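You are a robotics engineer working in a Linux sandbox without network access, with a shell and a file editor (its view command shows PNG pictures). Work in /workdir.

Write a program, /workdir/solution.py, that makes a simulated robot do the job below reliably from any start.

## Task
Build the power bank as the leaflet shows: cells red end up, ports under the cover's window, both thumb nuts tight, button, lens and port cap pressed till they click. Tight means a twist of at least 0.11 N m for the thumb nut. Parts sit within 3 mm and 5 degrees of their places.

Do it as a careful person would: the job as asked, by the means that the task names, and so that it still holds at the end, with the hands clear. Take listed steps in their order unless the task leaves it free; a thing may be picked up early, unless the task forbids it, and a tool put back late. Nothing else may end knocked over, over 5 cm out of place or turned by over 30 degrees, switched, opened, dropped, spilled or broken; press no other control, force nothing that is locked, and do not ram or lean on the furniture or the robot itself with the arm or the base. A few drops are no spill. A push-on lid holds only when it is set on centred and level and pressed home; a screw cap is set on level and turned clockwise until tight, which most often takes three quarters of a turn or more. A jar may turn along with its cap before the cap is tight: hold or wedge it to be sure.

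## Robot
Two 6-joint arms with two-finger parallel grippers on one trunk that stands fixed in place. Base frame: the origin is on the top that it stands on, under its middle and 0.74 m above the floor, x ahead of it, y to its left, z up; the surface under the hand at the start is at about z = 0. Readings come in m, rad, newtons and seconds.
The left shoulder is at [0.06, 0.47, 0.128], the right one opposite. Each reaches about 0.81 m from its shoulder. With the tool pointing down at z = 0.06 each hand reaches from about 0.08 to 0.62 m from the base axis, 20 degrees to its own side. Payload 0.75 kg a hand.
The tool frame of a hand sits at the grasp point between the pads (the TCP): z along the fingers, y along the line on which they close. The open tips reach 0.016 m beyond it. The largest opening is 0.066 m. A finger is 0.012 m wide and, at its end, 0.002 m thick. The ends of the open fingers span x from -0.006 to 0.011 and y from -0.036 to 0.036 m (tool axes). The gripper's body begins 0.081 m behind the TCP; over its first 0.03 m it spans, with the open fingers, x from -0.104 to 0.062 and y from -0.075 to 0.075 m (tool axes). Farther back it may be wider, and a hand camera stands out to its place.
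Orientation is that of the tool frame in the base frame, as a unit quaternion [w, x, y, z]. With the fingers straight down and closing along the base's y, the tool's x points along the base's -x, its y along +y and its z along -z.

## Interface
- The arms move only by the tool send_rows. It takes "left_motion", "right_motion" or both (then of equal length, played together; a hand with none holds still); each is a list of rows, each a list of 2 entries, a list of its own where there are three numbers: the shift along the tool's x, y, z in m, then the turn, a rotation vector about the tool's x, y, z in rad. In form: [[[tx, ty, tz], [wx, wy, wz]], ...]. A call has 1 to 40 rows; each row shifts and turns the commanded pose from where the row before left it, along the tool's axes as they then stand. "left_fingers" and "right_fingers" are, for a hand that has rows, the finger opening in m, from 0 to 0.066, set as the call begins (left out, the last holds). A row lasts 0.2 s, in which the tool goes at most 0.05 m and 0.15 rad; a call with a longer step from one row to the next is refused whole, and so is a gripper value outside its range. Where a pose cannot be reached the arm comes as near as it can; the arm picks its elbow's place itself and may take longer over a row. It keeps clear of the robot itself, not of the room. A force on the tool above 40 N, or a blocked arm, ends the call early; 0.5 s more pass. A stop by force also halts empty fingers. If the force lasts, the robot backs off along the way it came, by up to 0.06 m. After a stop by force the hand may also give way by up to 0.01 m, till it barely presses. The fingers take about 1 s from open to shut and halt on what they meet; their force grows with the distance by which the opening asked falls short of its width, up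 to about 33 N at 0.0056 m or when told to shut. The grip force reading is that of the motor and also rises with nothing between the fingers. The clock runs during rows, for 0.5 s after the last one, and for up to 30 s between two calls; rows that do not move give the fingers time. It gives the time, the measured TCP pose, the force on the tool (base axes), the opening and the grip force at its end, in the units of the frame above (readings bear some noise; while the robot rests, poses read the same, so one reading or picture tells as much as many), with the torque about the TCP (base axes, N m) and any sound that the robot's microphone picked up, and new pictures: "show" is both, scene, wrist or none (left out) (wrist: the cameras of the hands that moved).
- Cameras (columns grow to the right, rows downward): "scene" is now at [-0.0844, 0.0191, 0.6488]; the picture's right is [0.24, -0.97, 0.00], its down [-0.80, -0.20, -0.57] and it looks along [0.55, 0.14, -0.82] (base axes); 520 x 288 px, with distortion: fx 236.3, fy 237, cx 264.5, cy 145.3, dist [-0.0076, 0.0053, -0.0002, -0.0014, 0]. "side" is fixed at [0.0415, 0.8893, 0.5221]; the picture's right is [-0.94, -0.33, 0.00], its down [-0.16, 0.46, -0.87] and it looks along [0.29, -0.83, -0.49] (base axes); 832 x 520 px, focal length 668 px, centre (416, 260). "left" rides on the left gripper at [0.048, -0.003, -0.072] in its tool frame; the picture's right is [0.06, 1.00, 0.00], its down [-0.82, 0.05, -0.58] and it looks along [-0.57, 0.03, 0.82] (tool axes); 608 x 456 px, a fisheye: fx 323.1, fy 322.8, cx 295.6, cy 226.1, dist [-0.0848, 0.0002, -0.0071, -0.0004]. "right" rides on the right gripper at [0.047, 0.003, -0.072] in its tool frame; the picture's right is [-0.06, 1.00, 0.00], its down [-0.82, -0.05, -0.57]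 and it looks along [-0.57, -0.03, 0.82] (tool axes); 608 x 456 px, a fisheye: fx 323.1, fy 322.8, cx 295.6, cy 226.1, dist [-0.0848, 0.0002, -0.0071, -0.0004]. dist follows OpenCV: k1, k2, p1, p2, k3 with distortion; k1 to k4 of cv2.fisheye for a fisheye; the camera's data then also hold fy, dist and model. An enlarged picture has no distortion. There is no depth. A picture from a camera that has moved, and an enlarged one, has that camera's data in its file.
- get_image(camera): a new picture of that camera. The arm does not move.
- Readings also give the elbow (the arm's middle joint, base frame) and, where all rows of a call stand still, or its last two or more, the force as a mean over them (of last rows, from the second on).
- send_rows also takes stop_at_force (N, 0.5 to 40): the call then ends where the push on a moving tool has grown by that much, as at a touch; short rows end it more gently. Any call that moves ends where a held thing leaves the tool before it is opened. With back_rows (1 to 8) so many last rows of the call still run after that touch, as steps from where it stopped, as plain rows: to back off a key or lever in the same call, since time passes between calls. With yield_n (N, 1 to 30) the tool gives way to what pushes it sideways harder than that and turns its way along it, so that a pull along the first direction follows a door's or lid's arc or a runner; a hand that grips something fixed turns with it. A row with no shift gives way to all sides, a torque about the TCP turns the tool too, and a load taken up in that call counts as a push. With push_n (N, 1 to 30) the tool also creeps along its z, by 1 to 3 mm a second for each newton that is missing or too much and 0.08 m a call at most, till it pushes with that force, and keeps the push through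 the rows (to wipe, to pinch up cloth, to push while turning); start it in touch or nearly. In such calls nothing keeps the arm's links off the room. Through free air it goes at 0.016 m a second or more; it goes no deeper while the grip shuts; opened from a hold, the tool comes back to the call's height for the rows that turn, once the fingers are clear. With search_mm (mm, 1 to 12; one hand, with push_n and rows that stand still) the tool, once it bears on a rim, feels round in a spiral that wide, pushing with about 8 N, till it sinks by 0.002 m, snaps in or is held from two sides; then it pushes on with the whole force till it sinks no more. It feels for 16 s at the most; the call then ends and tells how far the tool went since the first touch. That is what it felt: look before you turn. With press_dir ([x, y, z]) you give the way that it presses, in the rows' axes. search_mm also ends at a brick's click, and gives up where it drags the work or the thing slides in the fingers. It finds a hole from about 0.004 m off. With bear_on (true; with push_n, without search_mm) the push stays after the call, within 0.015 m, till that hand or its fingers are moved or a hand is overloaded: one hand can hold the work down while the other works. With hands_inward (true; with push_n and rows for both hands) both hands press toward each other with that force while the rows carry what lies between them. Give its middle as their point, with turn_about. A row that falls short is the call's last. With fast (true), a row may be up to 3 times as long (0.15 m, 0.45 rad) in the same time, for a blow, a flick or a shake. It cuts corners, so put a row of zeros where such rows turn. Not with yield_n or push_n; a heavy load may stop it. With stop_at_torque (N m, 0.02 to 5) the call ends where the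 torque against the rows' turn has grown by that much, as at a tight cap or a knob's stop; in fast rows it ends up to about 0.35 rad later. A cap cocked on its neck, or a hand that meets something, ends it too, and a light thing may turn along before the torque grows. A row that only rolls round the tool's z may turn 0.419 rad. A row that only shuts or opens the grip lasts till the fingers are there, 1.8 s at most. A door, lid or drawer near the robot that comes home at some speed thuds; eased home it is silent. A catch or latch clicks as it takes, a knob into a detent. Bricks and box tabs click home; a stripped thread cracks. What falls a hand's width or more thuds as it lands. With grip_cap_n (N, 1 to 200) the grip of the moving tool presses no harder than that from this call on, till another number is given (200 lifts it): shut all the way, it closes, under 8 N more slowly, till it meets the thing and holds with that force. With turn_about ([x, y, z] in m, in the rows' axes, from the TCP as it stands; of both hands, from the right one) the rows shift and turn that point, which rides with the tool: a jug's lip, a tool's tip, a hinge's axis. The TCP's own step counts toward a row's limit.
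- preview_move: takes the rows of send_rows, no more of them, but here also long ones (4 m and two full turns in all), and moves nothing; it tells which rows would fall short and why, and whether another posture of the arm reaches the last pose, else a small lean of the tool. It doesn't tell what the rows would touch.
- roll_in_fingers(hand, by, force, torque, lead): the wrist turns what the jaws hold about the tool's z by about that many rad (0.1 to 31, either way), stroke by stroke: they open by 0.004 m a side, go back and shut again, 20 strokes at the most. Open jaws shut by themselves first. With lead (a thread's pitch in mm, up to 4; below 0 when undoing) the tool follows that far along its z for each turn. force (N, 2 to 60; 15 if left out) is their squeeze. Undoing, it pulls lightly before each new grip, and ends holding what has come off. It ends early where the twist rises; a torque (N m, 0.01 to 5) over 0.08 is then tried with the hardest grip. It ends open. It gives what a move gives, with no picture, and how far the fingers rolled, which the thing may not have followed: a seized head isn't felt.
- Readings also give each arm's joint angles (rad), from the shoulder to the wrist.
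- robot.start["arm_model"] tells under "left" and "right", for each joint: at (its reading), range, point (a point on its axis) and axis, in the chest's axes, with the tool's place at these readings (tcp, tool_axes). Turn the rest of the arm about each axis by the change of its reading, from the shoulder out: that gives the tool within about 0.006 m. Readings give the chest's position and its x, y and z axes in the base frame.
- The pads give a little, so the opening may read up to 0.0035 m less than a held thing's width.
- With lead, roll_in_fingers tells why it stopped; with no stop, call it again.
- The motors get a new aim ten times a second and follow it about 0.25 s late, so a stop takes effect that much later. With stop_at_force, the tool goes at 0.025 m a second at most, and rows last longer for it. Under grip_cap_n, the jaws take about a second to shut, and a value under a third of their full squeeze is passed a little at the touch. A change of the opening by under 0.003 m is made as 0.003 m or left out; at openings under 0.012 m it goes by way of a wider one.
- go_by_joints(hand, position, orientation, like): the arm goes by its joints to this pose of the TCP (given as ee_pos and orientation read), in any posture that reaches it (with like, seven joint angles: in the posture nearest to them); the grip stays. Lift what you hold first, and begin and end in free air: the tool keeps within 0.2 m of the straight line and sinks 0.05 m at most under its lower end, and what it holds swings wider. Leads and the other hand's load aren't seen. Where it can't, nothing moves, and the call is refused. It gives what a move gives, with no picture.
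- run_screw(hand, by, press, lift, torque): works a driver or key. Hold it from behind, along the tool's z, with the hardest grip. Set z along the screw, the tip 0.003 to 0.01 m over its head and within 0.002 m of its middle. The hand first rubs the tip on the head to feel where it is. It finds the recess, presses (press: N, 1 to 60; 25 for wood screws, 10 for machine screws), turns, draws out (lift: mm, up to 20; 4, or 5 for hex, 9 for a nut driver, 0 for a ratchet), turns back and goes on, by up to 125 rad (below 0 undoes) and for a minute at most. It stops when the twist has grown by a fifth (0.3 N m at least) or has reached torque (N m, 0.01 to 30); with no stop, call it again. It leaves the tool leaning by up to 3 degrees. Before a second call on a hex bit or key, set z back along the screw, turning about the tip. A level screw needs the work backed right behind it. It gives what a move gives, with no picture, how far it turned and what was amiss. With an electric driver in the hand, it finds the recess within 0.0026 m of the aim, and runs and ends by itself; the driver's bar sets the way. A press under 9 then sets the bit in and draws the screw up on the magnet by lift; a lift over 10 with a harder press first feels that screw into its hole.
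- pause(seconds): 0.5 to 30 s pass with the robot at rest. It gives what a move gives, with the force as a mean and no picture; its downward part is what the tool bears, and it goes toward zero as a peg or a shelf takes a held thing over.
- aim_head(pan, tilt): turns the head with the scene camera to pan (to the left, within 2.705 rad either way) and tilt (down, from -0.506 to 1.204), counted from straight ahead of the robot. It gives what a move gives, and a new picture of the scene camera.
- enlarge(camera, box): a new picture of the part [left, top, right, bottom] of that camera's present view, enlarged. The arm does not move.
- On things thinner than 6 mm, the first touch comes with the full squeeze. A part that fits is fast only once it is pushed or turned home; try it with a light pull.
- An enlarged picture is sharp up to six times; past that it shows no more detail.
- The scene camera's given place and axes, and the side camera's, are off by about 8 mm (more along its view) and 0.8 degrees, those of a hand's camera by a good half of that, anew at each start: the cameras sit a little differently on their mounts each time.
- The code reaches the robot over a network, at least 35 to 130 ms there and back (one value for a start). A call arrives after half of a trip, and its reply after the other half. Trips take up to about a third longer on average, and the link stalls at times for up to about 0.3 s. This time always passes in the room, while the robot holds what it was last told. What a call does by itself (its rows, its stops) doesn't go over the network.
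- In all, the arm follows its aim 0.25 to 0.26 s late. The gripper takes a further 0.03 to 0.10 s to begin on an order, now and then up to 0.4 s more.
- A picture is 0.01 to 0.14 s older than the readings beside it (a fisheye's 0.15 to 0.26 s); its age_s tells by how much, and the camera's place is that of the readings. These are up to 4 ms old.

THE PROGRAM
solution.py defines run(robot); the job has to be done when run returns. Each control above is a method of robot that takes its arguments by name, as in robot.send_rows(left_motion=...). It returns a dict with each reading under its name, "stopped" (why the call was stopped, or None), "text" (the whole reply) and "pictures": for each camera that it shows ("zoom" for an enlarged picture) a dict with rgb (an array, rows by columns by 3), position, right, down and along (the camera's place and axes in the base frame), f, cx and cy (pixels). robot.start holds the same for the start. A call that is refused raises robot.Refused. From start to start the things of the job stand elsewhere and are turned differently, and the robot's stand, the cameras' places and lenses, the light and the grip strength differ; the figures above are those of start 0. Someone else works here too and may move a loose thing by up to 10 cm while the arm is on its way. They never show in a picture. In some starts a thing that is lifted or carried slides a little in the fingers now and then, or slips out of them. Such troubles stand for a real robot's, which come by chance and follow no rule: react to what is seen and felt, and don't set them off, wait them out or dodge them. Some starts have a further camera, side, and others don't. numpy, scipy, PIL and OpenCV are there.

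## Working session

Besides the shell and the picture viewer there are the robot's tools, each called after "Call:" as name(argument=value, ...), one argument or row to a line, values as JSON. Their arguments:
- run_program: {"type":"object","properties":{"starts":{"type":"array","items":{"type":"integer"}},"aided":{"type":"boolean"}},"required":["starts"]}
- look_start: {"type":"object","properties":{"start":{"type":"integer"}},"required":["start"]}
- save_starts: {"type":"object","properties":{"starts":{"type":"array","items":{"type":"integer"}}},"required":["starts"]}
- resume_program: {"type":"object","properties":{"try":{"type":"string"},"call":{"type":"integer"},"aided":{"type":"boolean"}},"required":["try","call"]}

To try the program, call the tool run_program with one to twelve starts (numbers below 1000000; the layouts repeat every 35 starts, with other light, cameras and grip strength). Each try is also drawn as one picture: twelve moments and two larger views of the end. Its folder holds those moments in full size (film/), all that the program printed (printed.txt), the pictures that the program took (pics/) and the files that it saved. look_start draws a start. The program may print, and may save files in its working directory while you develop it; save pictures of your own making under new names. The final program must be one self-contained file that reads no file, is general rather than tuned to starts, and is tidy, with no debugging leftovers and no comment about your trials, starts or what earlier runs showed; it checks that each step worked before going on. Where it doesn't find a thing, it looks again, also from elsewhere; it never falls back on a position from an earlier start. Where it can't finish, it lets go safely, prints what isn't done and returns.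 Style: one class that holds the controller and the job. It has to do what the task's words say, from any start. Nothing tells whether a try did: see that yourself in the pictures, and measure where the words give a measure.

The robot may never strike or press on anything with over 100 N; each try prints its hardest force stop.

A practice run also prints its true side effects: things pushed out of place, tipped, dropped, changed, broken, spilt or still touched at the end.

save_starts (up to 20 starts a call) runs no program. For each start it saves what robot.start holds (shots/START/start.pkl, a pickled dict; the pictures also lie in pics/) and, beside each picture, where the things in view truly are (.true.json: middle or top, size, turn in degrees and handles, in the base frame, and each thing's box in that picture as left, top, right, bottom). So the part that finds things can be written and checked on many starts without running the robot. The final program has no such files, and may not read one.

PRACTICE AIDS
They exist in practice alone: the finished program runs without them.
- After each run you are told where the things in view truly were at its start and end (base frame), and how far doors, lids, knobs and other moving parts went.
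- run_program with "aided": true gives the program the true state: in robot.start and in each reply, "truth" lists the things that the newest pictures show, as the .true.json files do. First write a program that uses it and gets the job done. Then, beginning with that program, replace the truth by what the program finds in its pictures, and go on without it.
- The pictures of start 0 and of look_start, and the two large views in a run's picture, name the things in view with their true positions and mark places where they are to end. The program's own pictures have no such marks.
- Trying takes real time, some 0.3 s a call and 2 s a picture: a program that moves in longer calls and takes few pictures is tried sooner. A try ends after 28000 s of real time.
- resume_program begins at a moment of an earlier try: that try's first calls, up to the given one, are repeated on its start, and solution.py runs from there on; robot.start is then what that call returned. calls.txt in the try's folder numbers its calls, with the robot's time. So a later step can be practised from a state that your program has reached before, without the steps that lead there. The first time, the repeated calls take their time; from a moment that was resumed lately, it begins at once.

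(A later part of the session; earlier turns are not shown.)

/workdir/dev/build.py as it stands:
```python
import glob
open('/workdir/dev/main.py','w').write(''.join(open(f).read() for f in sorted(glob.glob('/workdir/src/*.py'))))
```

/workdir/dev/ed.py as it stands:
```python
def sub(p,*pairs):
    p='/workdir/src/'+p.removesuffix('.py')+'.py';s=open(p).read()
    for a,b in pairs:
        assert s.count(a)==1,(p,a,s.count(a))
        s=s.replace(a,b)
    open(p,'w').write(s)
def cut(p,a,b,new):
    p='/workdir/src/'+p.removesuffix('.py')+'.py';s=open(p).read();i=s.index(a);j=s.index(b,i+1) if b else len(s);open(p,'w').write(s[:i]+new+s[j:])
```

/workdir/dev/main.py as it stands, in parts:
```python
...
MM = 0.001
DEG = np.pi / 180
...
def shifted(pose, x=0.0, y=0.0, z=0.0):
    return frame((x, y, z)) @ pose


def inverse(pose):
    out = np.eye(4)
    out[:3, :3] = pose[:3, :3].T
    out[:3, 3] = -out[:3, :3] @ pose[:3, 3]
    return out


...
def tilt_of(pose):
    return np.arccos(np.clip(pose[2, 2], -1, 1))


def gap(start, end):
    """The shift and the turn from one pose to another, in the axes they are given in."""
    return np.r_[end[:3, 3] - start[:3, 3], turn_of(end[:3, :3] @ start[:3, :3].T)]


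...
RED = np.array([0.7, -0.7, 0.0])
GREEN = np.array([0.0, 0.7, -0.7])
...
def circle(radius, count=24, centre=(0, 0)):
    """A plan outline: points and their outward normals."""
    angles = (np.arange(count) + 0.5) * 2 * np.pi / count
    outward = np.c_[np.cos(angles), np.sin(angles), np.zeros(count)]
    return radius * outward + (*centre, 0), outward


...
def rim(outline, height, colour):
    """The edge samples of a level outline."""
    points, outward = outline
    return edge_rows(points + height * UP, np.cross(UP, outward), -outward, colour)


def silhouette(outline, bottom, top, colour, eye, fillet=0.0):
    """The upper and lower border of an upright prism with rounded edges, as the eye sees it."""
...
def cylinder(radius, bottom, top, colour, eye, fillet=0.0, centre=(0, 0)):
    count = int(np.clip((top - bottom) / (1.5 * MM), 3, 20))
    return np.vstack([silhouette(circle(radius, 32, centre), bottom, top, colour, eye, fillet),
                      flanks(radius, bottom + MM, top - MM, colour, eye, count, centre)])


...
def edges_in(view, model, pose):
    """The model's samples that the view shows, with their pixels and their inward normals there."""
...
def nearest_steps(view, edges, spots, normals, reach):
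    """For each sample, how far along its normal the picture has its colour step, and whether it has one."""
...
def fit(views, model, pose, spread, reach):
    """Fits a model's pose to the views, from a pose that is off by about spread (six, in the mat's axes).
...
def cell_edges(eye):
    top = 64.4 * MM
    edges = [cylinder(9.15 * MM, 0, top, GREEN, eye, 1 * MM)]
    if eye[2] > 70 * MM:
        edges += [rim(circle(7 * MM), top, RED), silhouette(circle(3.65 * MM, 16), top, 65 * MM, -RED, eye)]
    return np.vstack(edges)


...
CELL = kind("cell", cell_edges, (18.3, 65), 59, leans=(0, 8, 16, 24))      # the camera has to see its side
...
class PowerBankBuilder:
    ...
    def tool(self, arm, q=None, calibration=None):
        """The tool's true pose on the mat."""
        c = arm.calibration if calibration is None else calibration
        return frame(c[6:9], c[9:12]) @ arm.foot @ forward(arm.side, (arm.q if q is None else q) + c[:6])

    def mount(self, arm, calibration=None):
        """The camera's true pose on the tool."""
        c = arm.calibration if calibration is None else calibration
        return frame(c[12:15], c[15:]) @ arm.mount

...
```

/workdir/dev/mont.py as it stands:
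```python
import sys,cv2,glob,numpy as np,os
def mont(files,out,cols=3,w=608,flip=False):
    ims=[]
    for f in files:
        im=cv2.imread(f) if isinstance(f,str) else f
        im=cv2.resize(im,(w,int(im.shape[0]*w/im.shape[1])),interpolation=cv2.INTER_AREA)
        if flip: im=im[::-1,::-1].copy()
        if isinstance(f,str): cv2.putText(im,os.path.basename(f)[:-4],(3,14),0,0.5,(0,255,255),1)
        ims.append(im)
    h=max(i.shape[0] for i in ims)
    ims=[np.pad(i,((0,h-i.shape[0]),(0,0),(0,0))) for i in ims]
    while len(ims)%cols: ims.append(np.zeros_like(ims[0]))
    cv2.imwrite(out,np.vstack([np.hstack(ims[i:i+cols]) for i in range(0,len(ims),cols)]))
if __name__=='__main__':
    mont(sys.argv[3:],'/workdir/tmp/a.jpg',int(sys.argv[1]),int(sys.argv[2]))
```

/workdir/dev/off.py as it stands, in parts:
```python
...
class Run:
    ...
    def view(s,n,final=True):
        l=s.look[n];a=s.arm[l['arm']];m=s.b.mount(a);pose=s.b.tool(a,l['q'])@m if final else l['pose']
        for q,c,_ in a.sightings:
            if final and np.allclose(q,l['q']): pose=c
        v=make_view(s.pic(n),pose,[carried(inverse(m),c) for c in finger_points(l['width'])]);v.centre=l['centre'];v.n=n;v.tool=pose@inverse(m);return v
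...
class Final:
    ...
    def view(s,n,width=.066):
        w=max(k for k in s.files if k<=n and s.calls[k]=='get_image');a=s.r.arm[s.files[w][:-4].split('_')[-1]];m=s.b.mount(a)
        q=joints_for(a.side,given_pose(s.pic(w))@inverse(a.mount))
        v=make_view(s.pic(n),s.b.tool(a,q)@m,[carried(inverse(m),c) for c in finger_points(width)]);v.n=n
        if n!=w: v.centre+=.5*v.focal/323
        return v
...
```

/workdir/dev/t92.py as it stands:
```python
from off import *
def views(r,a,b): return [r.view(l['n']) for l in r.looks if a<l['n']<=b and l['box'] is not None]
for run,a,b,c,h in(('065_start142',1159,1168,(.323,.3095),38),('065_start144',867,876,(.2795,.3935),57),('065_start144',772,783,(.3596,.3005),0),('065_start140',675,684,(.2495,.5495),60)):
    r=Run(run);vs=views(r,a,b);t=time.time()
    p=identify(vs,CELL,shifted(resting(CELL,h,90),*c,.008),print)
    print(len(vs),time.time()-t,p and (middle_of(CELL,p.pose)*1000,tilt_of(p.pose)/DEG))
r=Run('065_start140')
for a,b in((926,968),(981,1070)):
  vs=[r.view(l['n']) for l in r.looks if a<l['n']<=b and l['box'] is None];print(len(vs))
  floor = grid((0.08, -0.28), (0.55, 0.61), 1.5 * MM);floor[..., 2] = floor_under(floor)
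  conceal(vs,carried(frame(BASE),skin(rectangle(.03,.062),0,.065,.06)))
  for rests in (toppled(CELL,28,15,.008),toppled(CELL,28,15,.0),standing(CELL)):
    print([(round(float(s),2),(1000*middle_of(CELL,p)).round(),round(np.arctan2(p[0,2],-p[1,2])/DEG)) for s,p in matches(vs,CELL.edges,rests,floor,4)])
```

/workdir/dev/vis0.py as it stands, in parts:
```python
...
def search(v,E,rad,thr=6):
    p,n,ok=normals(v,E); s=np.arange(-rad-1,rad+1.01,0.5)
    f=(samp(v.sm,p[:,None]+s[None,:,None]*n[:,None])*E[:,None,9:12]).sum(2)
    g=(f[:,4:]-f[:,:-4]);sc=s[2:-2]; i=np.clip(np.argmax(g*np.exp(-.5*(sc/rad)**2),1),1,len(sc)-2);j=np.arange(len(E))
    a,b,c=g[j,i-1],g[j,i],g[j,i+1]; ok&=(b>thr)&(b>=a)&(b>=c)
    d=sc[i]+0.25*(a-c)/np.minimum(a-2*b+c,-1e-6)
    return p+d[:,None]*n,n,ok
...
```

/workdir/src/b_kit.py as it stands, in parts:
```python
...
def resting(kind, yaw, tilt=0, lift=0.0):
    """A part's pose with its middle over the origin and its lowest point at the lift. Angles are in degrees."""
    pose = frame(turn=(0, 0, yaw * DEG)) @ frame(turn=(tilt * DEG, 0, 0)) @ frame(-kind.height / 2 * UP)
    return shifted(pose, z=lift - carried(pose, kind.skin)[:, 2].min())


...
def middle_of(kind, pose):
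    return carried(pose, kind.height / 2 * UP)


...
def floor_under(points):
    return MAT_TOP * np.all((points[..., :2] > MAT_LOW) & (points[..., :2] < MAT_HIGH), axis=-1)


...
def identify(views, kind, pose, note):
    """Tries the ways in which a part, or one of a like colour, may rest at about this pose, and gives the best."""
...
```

View /workdir/tmp/a.jpg

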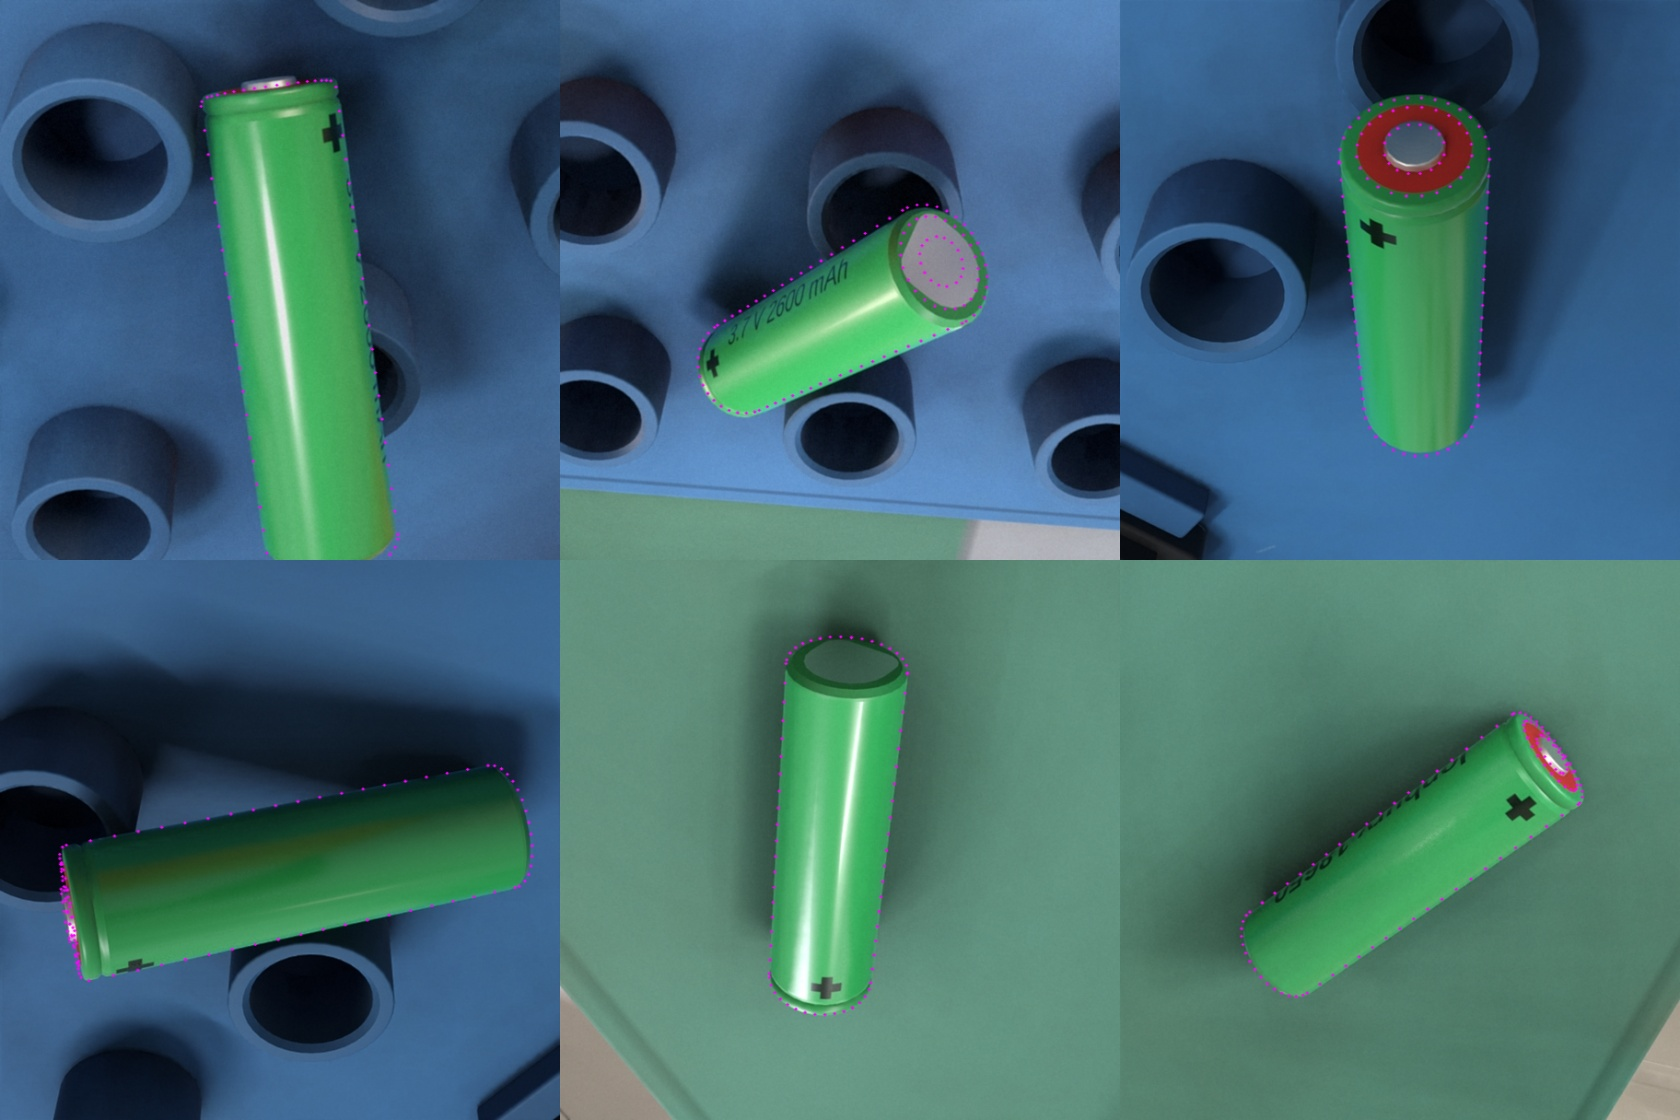

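```bash
cd /workdir/dev; cp main.py main_old.py; python3 - <<'E'
from ed import *
sub('b_kit',("""    top = 64.4 * MM
    edges = [cylinder(9.15 * MM, 0, top, GREEN, eye, 1 * MM)]
    if eye[2] > 70 * MM:
        edges += [rim(circle(7 * MM), top, RED), silhouette(circle(3.65 * MM, 16), top, 65 * MM, -RED, eye)]
""","""    top, not_grey, not_red = 64.4 * MM, (0.6, -0.35, -0.8), (-0.2, -0.1, 1.0)
    edges = [cylinder(9.15 * MM, 0, top, GREEN, eye, 1 * MM)]
    if eye[2] > 70 * MM:
        edges += [rim(circle(7 * MM), top, not_grey), silhouette(circle(3.65 * MM, 16), top, 65 * MM, -RED, eye)]
    if eye[2] < -10 * MM:
        edges.append(rim(circle(7.3 * MM), 0, not_red))
"""))
E
python3 build.py; python3 t92.py | head -8; cat t70.py t71.py | head -60
```

```text
identify cell [323.   309.5   17.04] ['cell t73 y-141 z26 0.87 140', 'cell t73 y-141 z26 0.85 134', 'cell t107 y39 z26 0.68 68', 'cell t31 y52 z50 0.29 -56', 'cell t90 y-139 z31 0.29 -59']
2 0.6958141326904297 (array([321.11, 310.12,  26.19]), np.float64(72.91677470523219))
identify cell [279.5  393.5   17.04] ['cell t117 y-120 z31 0.68 71', 'cell t63 y60 z31 0.73 67', 'cell t17 y59 z48 0.34 -36', 'cell t25 y59 z48 0.35 -46', 'cell t28 y-123 z49 0.20 -73']
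2 0.6807873249053955 (array([281.91, 397.83,  30.68]), np.float64(116.71580797291287))
identify cell [359.6  300.5   17.04] ['cell t0 y180 z40 1.00 222', 'cell t0 y180 z40 1.00 222', 'cell t0 y180 z40 1.00 222', 'cell t90 y0 z28 0.15 -104', 'cell t90 y-2 z17 0.10 -119']
2 0.7114865779876709 (array([360.44, 299.88,  40.5 ]), np.float64(0.0))
identify cell [249.5  549.5   17.04] ['cell t90 y-120 z9 0.84 144', 'cell t90 y60 z9 0.70 84', 'cell t107 y-120 z18 0.33 -48', 'cell t16 y-119 z42 0.22 -57', 'cell t109 y60 z19 0.35 -60']
2 0.7042551040649414 (array([250.81, 548.42,   9.04]), np.float64(90.0))
import glob,re,numpy as np,collections
np.set_printoptions(precision=2,suppress=True,linewidth=200)
ins=collections.defaultdict(list);dn=collections.defaultdict(list);first=collections.defaultdict(list)
for d in sorted(glob.glob('/workdir/runs/04[4-6]_*')+glob.glob('/workdir/runs/05[1-9]_*')+glob.glob('/workdir/runs/0[6-9]*')):
    try: L=open(d+'/log.txt').read().split('\n')
    except: continue
    st=0;seq=[];fresh=True
    for l in L:
        m=re.match(r'== (\d+):',l)
        if m:
            if seq: ins[st].append((d[14:],seq))
            st=int(m[1]);seq=[];fresh=True;continue
        w=l.split()
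        if len(w)<3: continue
        if w[1]=='inspect': seq.append(float(w[-1]))
        if w[1] in('down','in'):
            v=np.array(re.search(r'\[(.*?)\]',l)[1].split(),float)[:3]
            if w[1]=='down': dn[st].append(v)
            elif fresh: first[st].append(v);fresh=False
for st in range(20):
    bad=[(d,s) for d,s in ins[st] if min(max(s[i:i+2]) for i in range(len(s)) if i+1<len(s) or s[i]>.5 or len(s)<2 or s[i-1]>.5 or True) <=.5 and s[-1]<=.5]
    f=np.array(first[st]);v=np.array(dn[st])
    print(st,len(ins[st]),'first-stuck %d'%(f[:,2]>-3.5).sum(),'in',np.median(f,0),'down',np.median(v,0),v.std(0),'2nd view %d'%sum(s[0]<=.5 for d,s in ins[st]),'unseen',bad)
from off import *
import re,collections
R=collections.defaultdict(list)
for d in sorted(glob.glob('/workdir/runs/05[136]_*')+glob.glob('/workdir/runs/04[456]_*')):
    L=open(d+'/log.txt').read().split('\n');D=Un(open(d+'/dev.pkl','rb')).load();M={m['n']:m for m in D['moves']}
    st=0;first=None
    V=lambda l,i=0:np.array(re.findall(r'\[(.*?)\]',l)[i].split(),float)
    for l in L:
        m=re.match(r'== (\d+):',l)
        if m: st=int(m[1]);first=None;continue
        w=l.split()
        if len(w)<3: continue
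        if w[1]=='measure': me=V(l)
        if w[1]=='shut': sh=V(l)
        if w[1]=='held' and first is None: he=V(l);hp=V(l,1)
        if w[1]=='line' and first is None: li=V(l)
        if w[1]=='in' and first is None:
            T=forward(1,M[int(w[0])]['q']);ax=T[:2,0]/np.linalg.norm(T[:2,0]);first=V(l)
            R[st].append([first[2],first[:2]@ax,li[:2]@ax,he[:2]@ax,he[2],hp[2],me[2],sh[2],np.degrees(np.arctan2(ax[1],ax[0])),180-np.degrees(tilt_of(T)),int(d.split('start')[1])])
print('in_z in_x line_x held_x held_z plan_z meas_z shut_z yaw lean')
for st in map(int,sys.argv[1:]):
    a=np.array(R[st]);ok=a[:,0]<-3.5;print('stage',st,'ok',ok.sum(),np.median(a[ok],0),a[ok].std(0));print(a[~ok])
```

```bash
cd /workdir/dev; cat > t93.py <<'E'
from off import *
def views(r,a,b): return [r.view(l['n']) for l in r.looks if a<l['n']<=b and l['box'] is not None]
ims=[]
def hm(v,model,pose):
    im=v.rgb[...,::-1].copy();e,p,n=edges_in(v,model,pose);cam=inverse(pose)@v.pose
    w=1+.5*MM*v.focal[0]/np.linalg.norm(cam[:3,3]);m,f=nearest_steps(v,e,p,n,w)
    for q,ok in zip(p,f&(abs(m)<.6*w)): cv2.circle(im,tuple(q.round().astype(int)),2,(255,255,255) if ok else (0,0,255),-1)
    return im
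for run,a,b,c,h in(('065_start144',867,876,(.2795,.3935),57),('065_start140',675,684,(.2495,.5495),60)):
    r=Run(run);vs=views(r,a,b);t=time.time()
    p=identify(vs,CELL,shifted(resting(CELL,h,90),*c,.008),print)
    for v in vs:
        f=fit([v],CELL.edges,p.pose,(0.001, 0.001, 0.0002, 0.01, 0.01, 0.04), 1.5 * MM);print(f.share,f.lead,1000*gap(p.pose,f.pose));ims.append(hm(v,CELL.edges,f.pose))
    q=p.pose
    for i in range(3):
        f=fit(vs,CELL.edges,q,(.003,.003,.003,.06,.06,.2),3*MM);q=f.pose;print(f.share,1000*middle_of(CELL,q),tilt_of(q)/DEG)
    ims.append(hm(vs[1],CELL.edges,q))
mont(ims,'/workdir/tmp/a.jpg',3,560)
E
python3 t93.py; grep -i -A12 "end" ../runs/065_start144/printed.txt | head -0; python3 - <<'E'
from off import *
r=Run('065_start144')
for a in r.arms: print(a.name,1000*np.array([gap(r.b.tool(a,q)@r.b.mount(a),cam) for q,cam,w in a.sightings]).std(0))
print([ (l['n'],l['arm'],l['q']) for l in r.looks if 867<l['n']<=876])
E
```

```text
identify cell [279.5  393.5   17.04] ['cell t117 y-120 z31 0.68 71', 'cell t63 y60 z31 0.73 67', 'cell t17 y59 z48 0.34 -36', 'cell t25 y59 z48 0.35 -46', 'cell t28 y-123 z49 0.20 -73']
0.5656565656565656 13 [ 0.55 -0.41 -0.05 -5.27 -9.75 -9.54]
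0.8020833333333334 58 [-0.33 -0.22 -0.21  1.77  2.93 -2.11]
0.6051282051282051 [282.07 397.86  31.16] 116.82481078502333
0.6358974358974359 [282.1  397.85  31.18] 116.82860611693019
0.6205128205128205 [282.09 397.87  31.18] 116.81123150810586
identify cell [249.5  549.5   17.04] ['cell t90 y-120 z9 0.84 144', 'cell t90 y60 z9 0.70 84', 'cell t107 y-120 z18 0.33 -48', 'cell t16 y-119 z42 0.22 -57', 'cell t109 y60 z19 0.35 -60']
0.8020833333333334 58 [-0.31  0.13  0.11 -2.38 -4.07 -0.03]
0.8839285714285714 86 [ 0.38  0.5  -0.43  5.26  9.03  6.75]
0.8076923076923077 [250.81 548.42   9.62] 90.0200810234939
0.8076923076923077 [250.81 548.42   9.61] 90.01887635110099
0.8076923076923077 [250.81 548.42   9.62] 90.03833921184723
left [0.2  0.17 0.1  0.49 0.6  0.78]
right [0.52 0.24 0.31 1.12 1.64 0.87]
[(871, 'left', array([ 0.26, -0.49,  2.54, -0.06,  1.15, -0.5 ])), (872, 'left', array([ 0.26, -0.49,  2.54, -0.06,  1.15, -0.5 ])), (875, 'left', array([ 0.25, -0.12,  2.22, -0.05,  0.98, -2.85])), (876, 'left', array([ 0.25, -0.12,  2.22, -0.05,  0.98, -2.85]))]
```

View /workdir/tmp/a.jpg

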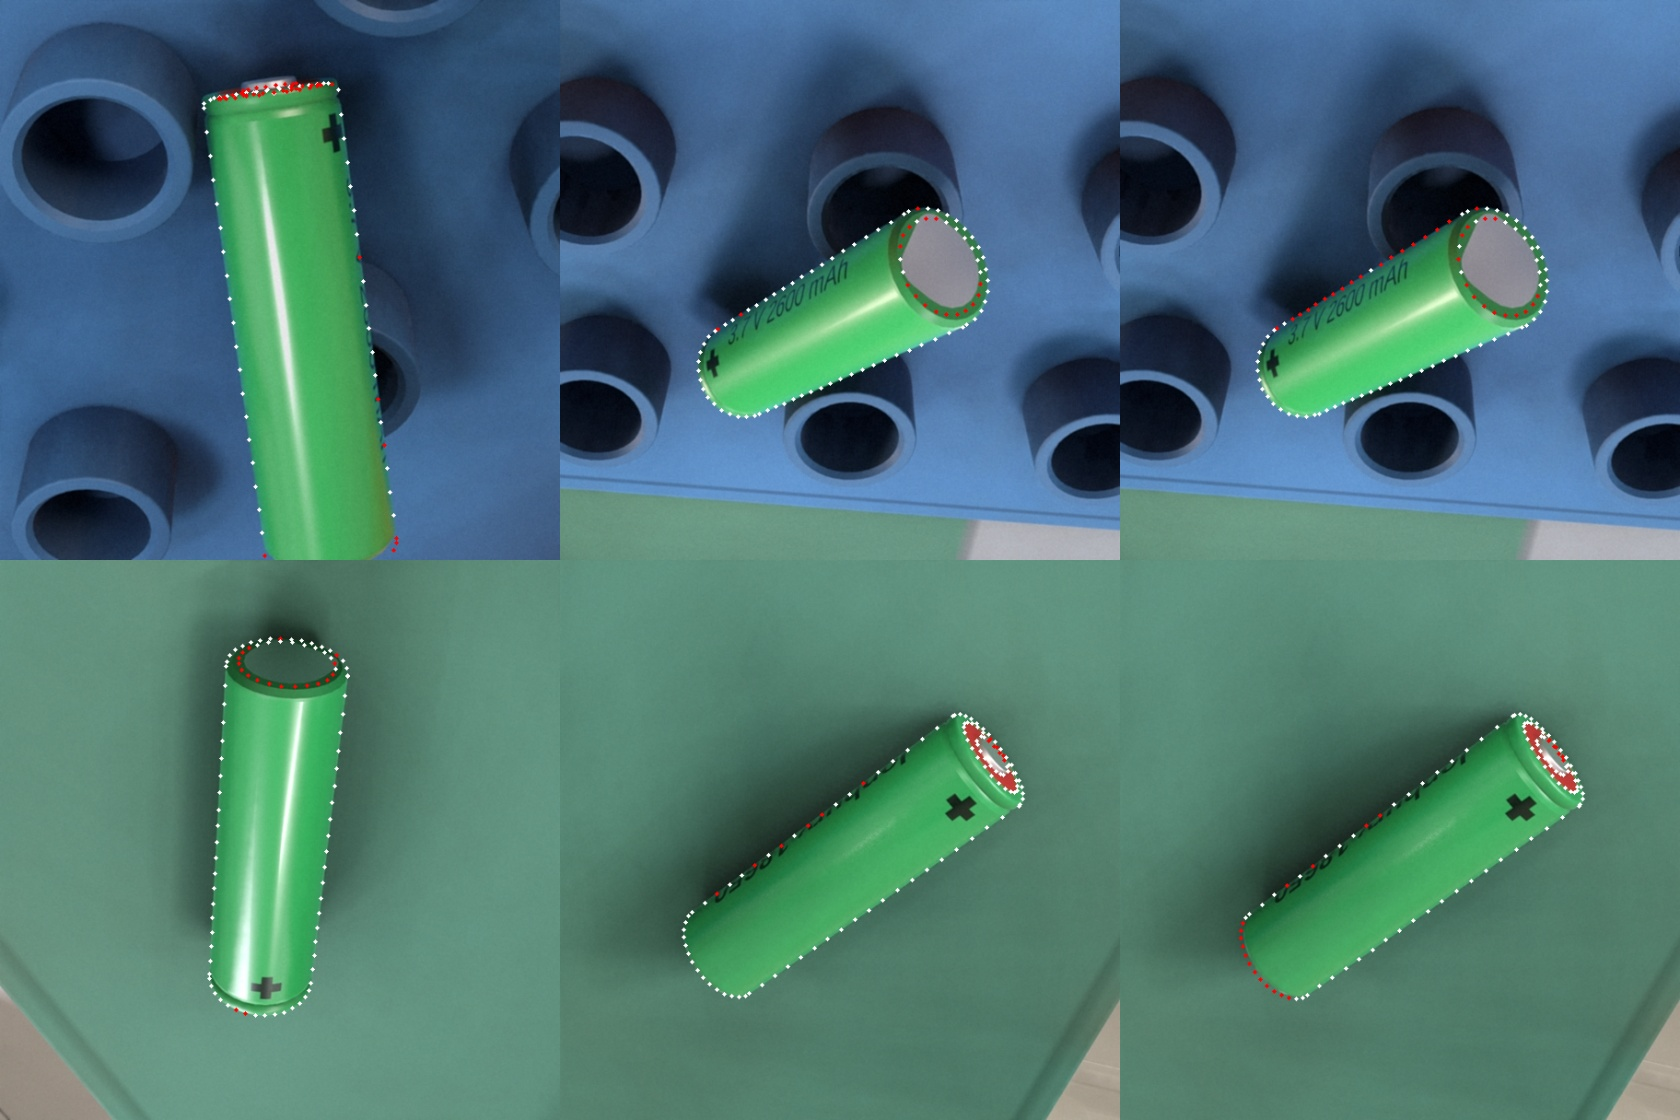

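```bash
cd /workdir/dev; python3 - <<'E'
from ed import *
sub('b_kit',("""    if eye[2] > 70 * MM:
""","""    if eye[2] - top > 0.2 * np.hypot(*eye[:2]):
"""),("""    if eye[2] < -10 * MM:
        edges.append(rim(circle(7.3 * MM), 0, not_red))
""","""    if -eye[2] > 0.2 * np.hypot(*eye[:2]):
        edges.append(rim(circle(6.7 * MM, 16), 0, not_red))
"""))
E
python3 build.py; python3 t92.py | head -8 | grep ident; cat > t94.py <<'E'
# replays every logged cell identification and measurement with the present model
from off import *
import re
for d in sorted(glob.glob('/workdir/runs/0[456]*_start*')):
    if not os.path.exists(d+'/log.txt') or int(d.split('/')[-1][:3])<51: continue
    L=[l for l in open(d+'/log.txt') if ' identify cell' in l]
    if not L: continue
    r=Run(d)
    for l in L[:8]:
        n=int(l.split()[0]);c=np.array(re.search(r'\[(.*?)\]',l)[1].split(),float)/1000
        m=re.findall(r"'cell t(\d+) y(-?\d+) z(\d+) ([\d.]+) (-?\d+)'",l)
        if not m or float(m[0][3])<.5: continue
        try: vs=[r.view(k['n']) for k in r.looks if k['n']<=n and k['box'] is not None][-2:] if 0 else [r.view(k) for k in [k['n'] for k in r.looks if k['n']<=n and k['box'] is not None][-2:]]
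        except Exception as e: continue
        out=[]
        identify(vs,CELL,shifted(resting(CELL,float(m[0][1]),90),*c[:2],floor_under(c)),lambda *a:out.append(a[-1]))
        first=out[0][0].split();other=next((o for o in out[0] if o.split()[1:3]!=first[1:3]),'')
        print(d[-12:],n,m[0],m[1][-1],'->',out[0][0],'|',other)
E
python3 t94.py
```

```text
identify cell [323.   309.5   17.04] ['cell t73 y-141 z26 0.87 140', 'cell t73 y-141 z26 0.85 136', 'cell t107 y39 z26 0.74 78', 'cell t31 y52 z50 0.29 -56', 'cell t90 y-139 z31 0.29 -59']
identify cell [279.5  393.5   17.04] ['cell t117 y-120 z31 0.86 107', 'cell t63 y60 z31 0.73 68', 'cell t17 y59 z48 0.34 -36', 'cell t25 y59 z48 0.35 -46', 'cell t101 y55 z32 0.27 -68']
identify cell [359.6  300.5   17.04] ['cell t0 y180 z40 1.00 222', 'cell t0 y180 z40 1.00 222', 'cell t0 y180 z40 1.00 222', 'cell t117 y180 z23 0.08 -111', 'cell t90 y-1 z17 0.10 -116']
identify cell [249.5  549.5   17.04] ['cell t90 y-120 z9 0.90 160', 'cell t90 y60 z9 0.74 92', 'cell t106 y-120 z18 0.34 -46', 'cell t16 y-119 z42 0.22 -57', 'cell t109 y60 z19 0.33 -58']
/051_start98 109 ('90', '-180', '9', '0.81', '126') 88 -> cell t90 y-180 z9 0.80 122 | cell t90 y180 z14 0.45 10
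/051_start98 556 ('0', '180', '40', '0.99', '220') -165 -> cell t0 y180 z40 1.00 222 | cell t110 y179 z28 0.08 -116
053_start102 109 ('90', '-180', '9', '0.83', '134') 60 -> cell t90 y180 z9 0.86 150 | cell t90 y0 z9 0.66 58
053_start102 474 ('0', '180', '40', '0.98', '214') -125 -> cell t0 y180 z40 0.98 216 | cell t10 y-150 z42 0.39 -50
053_start104 109 ('90', '179', '9', '0.84', '136') 74 -> cell t90 y179 z9 0.88 156 | cell t90 y180 z17 0.35 -48
053_start104 443 ('0', '180', '40', '0.96', '206') -136 -> cell t0 y180 z40 0.95 202 | cell t12 y151 z42 0.35 -66
56_start7025 247 ('90', '-88', '17', '0.93', '192') 192 -> cell t90 y-88 z17 0.93 192 | cell t90 y-87 z17 0.92 190
56_start7025 488 ('90', '120', '9', '0.81', '120') 94 -> cell t90 y120 z9 0.88 142 | cell t90 y-60 z9 0.83 104
56_start7025 548 ('90', '118', '9', '1.00', '142') 136 -> cell t90 y118 z9 0.97 146 | cell t90 y-62 z9 0.85 114
56_start7025 579 ('0', '180', '40', '0.97', '212') -134 -> cell t0 y180 z40 0.97 212 | cell t90 y-5 z17 0.06 -107
56_start7028 109 ('90', '-180', '9', '0.76', '106') 72 -> cell t90 y-180 z9 0.75 104 | cell t90 y0 z9 0.37 -38
56_start7028 469 ('0', '180', '40', '0.94', '198') -144 -> cell t0 y180 z40 0.94 198 | cell t111 y178 z28 0.08 -120
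60_start7028 58 ('90', '-180', '9', '0.68', '76') 38 -> cell t90 y-180 z9 0.69 78 | cell t90 y0 z9 0.34 -48
63_start7029 49 ('90', '-3', '9', '0.69', '80') 12 -> cell t90 y-3 z9 0.70 86 | cell t90 y-2 z17 0.33 -56
63_start7029 164 ('90', '-3', '9', '0.80', '108') 48 -> cell t90 y-3 z9 0.80 120 | cell t90 y175 z9 0.58 32
63_start7029 218 ('90', '-3', '9', '0.72', '86') 20 -> cell t90 y-3 z9 0.75 102 | cell t75 y178 z17 0.36 -52
63_start7029 272 ('90', '-3', '9', '0.70', '80') 16 -> cell t90 y-3 z9 0.71 88 | cell t90 y-2 z17 0.34 -54
64_start7029 49 ('90', '-3', '9', '0.70', '80') 14 -> cell t90 y-3 z9 0.69 80 | cell t108 y-1 z19 0.29 -62
64_start7029 164 ('90', '-3', '9', '0.81', '114') 56 -> cell t90 y-3 z9 0.82 126 | cell t90 y-2 z17 0.45 -14
64_start7029 262 ('90', '-3', '9', '0.71', '84') 18 -> cell t90 y-3 z9 0.75 102 | cell t90 y-2 z17 0.33 -56
64_start7029 359 ('90', '-3', '9', '0.75', '94') 24 -> cell t90 y-3 z9 0.76 106 | cell t76 y178 z17 0.37 -46
64_start7029 456 ('90', '-3', '9', '0.73', '88') 22 -> cell t90 y-3 z9 0.75 102 | cell t90 y-2 z17 0.33 -58
64_start7029 484 ('90', '120', '9', '0.99', '140') 120 -> cell t90 y120 z9 0.98 150 | cell t90 y-61 z9 0.84 112
64_start7029 514 ('0', '180', '40', '0.98', '214') -174 -> cell t0 y180 z40 0.99 220 | cell t113 y175 z26 0.10 -109
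065_start140 282 ('90', '-71', '17', '0.61', '38') 26 -> cell t90 y-71 z17 0.56 26 | cell t90 y110 z17 0.58 24
065_start140 514 ('90', '79', '17', '0.94', '128') 126 -> cell t90 y79 z17 0.93 136 | cell t90 y-101 z17 0.77 86
065_start140 616 ('90', '-120', '9', '0.91', '148') 92 -> cell t90 y-120 z9 0.89 152 | cell t90 y60 z9 0.71 82
065_start140 684 ('90', '-120', '9', '0.93', '156') 92 -> cell t90 y-120 z9 0.90 160 | cell t90 y60 z9 0.74 92
065_start140 724 ('90', '120', '9', '1.00', '142') 134 -> cell t90 y120 z9 0.98 152 | cell t90 y-60 z9 0.85 114
065_start140 760 ('0', '180', '40', '0.99', '220') -166 -> cell t0 y180 z40 0.99 220 | cell t10 y31 z42 0.42 -38
065_start141 249 ('90', '-92', '17', '0.71', '82') 64 -> cell t90 y88 z17 0.74 82 | cell t90 y-92 z17 0.62 42
065_start141 402 ('78', '41', '16', '0.91', '118') 50 -> cell t76 y40 z17 0.91 118 | cell t77 y40 z16 0.91 118
065_start141 522 ('90', '-61', '9', '0.99', '178') 138 -> cell t90 y-61 z9 0.99 178 | cell t90 y119 z9 0.56 13
065_start141 551 ('90', '60', '9', '0.94', '164') 120 -> cell t90 y60 z9 0.94 178 | cell t90 y-120 z9 0.50 0
065_start141 614 ('90', '60', '9', '0.95', '164') 126 -> cell t90 y60 z9 0.96 166 | cell t90 y-120 z9 0.51 2
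065_start141 723 ('90', '60', '9', '0.95', '166') 130 -> cell t90 y60 z9 0.96 168 | cell t90 y-120 z9 0.51 2
065_start141 755 ('0', '180', '40', '0.97', '210') -151 -> cell t0 y180 z40 0.96 208 | cell t10 y23 z42 0.41 -42
065_start141 850 ('90', '152', '17', '0.88', '144') 90 -> cell t90 y152 z17 0.90 162 | cell t90 y-28 z17 0.64 48
065_start142 498 ('90', '141', '17', '0.88', '108') 94 -> cell t90 y141 z17 0.84 106 | cell t90 y-39 z17 0.78 90
065_start142 636 ('90', '120', '9', '0.99', '138') 116 -> cell t90 y120 z9 0.97 148 | cell t90 y-60 z9 0.83 110
065_start142 671 ('0', '180', '40', '0.95', '202') -126 -> cell t0 y180 z40 0.95 202 | cell t7 y-173 z41 0.59 40
065_start143 575 ('90', '-58', '17', '0.87', '142') 108 -> cell t90 y-58 z17 0.87 142 | cell t90 y122 z17 0.79 92
065_start143 601 ('0', '180', '40', '0.98', '216') -155 -> cell t0 y180 z40 0.98 214 | cell t9 y144 z42 0.48 -10
065_start144 348 ('90', '143', '17', '0.92', '118') 106 -> cell t90 y144 z17 0.89 122 | cell t90 y143 z17 0.89 122
065_start144 456 ('90', '-75', '17', '0.80', '104') 38 -> cell t90 y-75 z17 0.79 110 | cell t0 y180 z40 0.79 87
065_start144 629 ('0', '180', '40', '0.98', '216') -136 -> cell t0 y180 z40 0.99 218 | cell t90 y179 z33 0.07 -122
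065_start144 744 ('90', '24', '9', '0.94', '158') 132 -> cell t90 y24 z9 0.94 156 | cell t90 y-156 z9 0.90 124
065_start144 783 ('0', '180', '40', '1.00', '222') -161 -> cell t0 y180 z40 1.00 222 | cell t117 y180 z23 0.08 -111
065_start145 311 ('90', '-161', '17', '0.67', '70') 44 -> cell t90 y-161 z17 0.66 68 | cell t90 y19 z17 0.59 30
065_start145 319 ('90', '129', '17', '0.94', '160') 114 -> cell t90 y129 z17 0.93 170 | cell t90 y-50 z17 0.68 68
065_start145 410 ('90', '-83', '17', '0.85', '136') 104 -> cell t90 y-83 z17 0.85 138 | cell t90 y97 z17 0.77 86
065_start145 514 ('90', '120', '9', '0.98', '136') 124 -> cell t90 y120 z9 0.97 148 | cell t90 y-60 z9 0.84 112
065_start145 545 ('0', '180', '40', '0.93', '194') -155 -> cell t0 y180 z40 0.93 194 | cell t110 y179 z28 0.08 -120
065_start145 601 ('90', '59', '9', '0.91', '150') 106 -> cell t90 y59 z9 0.90 162 | cell t90 y-121 z9 0.42 -34
065_start145 664 ('90', '59', '9', '0.91', '150') 112 -> cell t90 y59 z9 0.91 164 | cell t90 y60 z13 0.62 56
065_start145 781 ('90', '59', '9', '0.91', '152') 110 -> cell t90 y59 z9 0.91 166 | cell t90 y-121 z9 0.42 -34
```

```bash
cd /workdir/dev; cat > t93.py <<'E'
from off import *
ims=[]
def hm(v,model,pose):
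    im=v.rgb[...,::-1].copy();e,p,n=edges_in(v,model,pose);cam=inverse(pose)@v.pose
    w=1+.5*MM*v.focal[0]/np.linalg.norm(cam[:3,3]);m,f=nearest_steps(v,e,p,n,w)
    for q,ok in zip(p,f&(abs(m)<.6*w)): cv2.circle(im,tuple(q.round().astype(int)),2,(255,255,255) if ok else (255,0,255),-1)
    return im
import re
for run,n in(('065_start141',249),('065_start140',282),('065_start142',498)):
    r=Run(run);vs=[r.view(k) for k in [k['n'] for k in r.looks if k['n']<=n and k['box'] is not None][-2:]]
    l=[l for l in open(r.d+'/log.txt') if l.startswith('%d identify cell'%n)][0];c=np.array(re.search(r'\[(.*?)\]',l)[1].split(),float)/1000;h=float(re.search(r' y(-?\d+)',l)[1])
    p=identify(vs,CELL,shifted(resting(CELL,h,90),*c[:2],.008),print)
    for v in vs:
        f=fit([v],CELL.edges,p.pose,(0.001, 0.001, 0.0002, 0.01, 0.01, 0.04), 1.5 * MM);print(f.share,f.lead,1000*gap(p.pose,f.pose));ims.append(hm(v,CELL.edges,f.pose))
mont(ims,'/workdir/tmp/a.jpg',3,560)
E
python3 t93.py
```

```text
identify cell [264.5  366.5   17.04] ['cell t90 y88 z17 0.74 82', 'cell t90 y-92 z17 0.62 42', 'cell t18 y80 z51 0.30 -48', 'cell t74 y-91 z26 0.32 -58', 'cell t111 y89 z24 0.28 -66']
0.8977272727272727 70 [ 0.13  0.06 -0.14  0.04  1.16 -0.49]
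0.5857142857142857 12 [-0.04 -0.81 -0.11  0.23  6.59 -5.47]
identify cell [344.   309.5   17.04] ['cell t90 y-71 z17 0.56 26', 'cell t90 y110 z17 0.58 24', 'cell t102 y-65 z24 0.43 -20', 'cell t107 y103 z26 0.38 -34', 'cell t76 y-76 z25 0.35 -48']
0.5803571428571429 18 [ 0.37  0.06 -0.35 -1.98  5.65  3.64]
0.5454545454545454 8 [-0.58 -0.61 -0.03  0.94 -2.68  6.44]
identify cell [368.   324.5   17.04] ['cell t90 y141 z17 0.84 106', 'cell t90 y-39 z17 0.78 90', 'cell t105 y141 z25 0.34 -46', 'cell t30 y141 z47 0.25 -59', 'cell t78 y-39 z23 0.32 -60']
0.7613636363636364 46 [ 0.    0.27 -0.26  1.59 -1.27 -0.82]
0.9285714285714286 60 [ 0.87 -0.19 -0.16 -4.77  3.81 -6.6 ]
```

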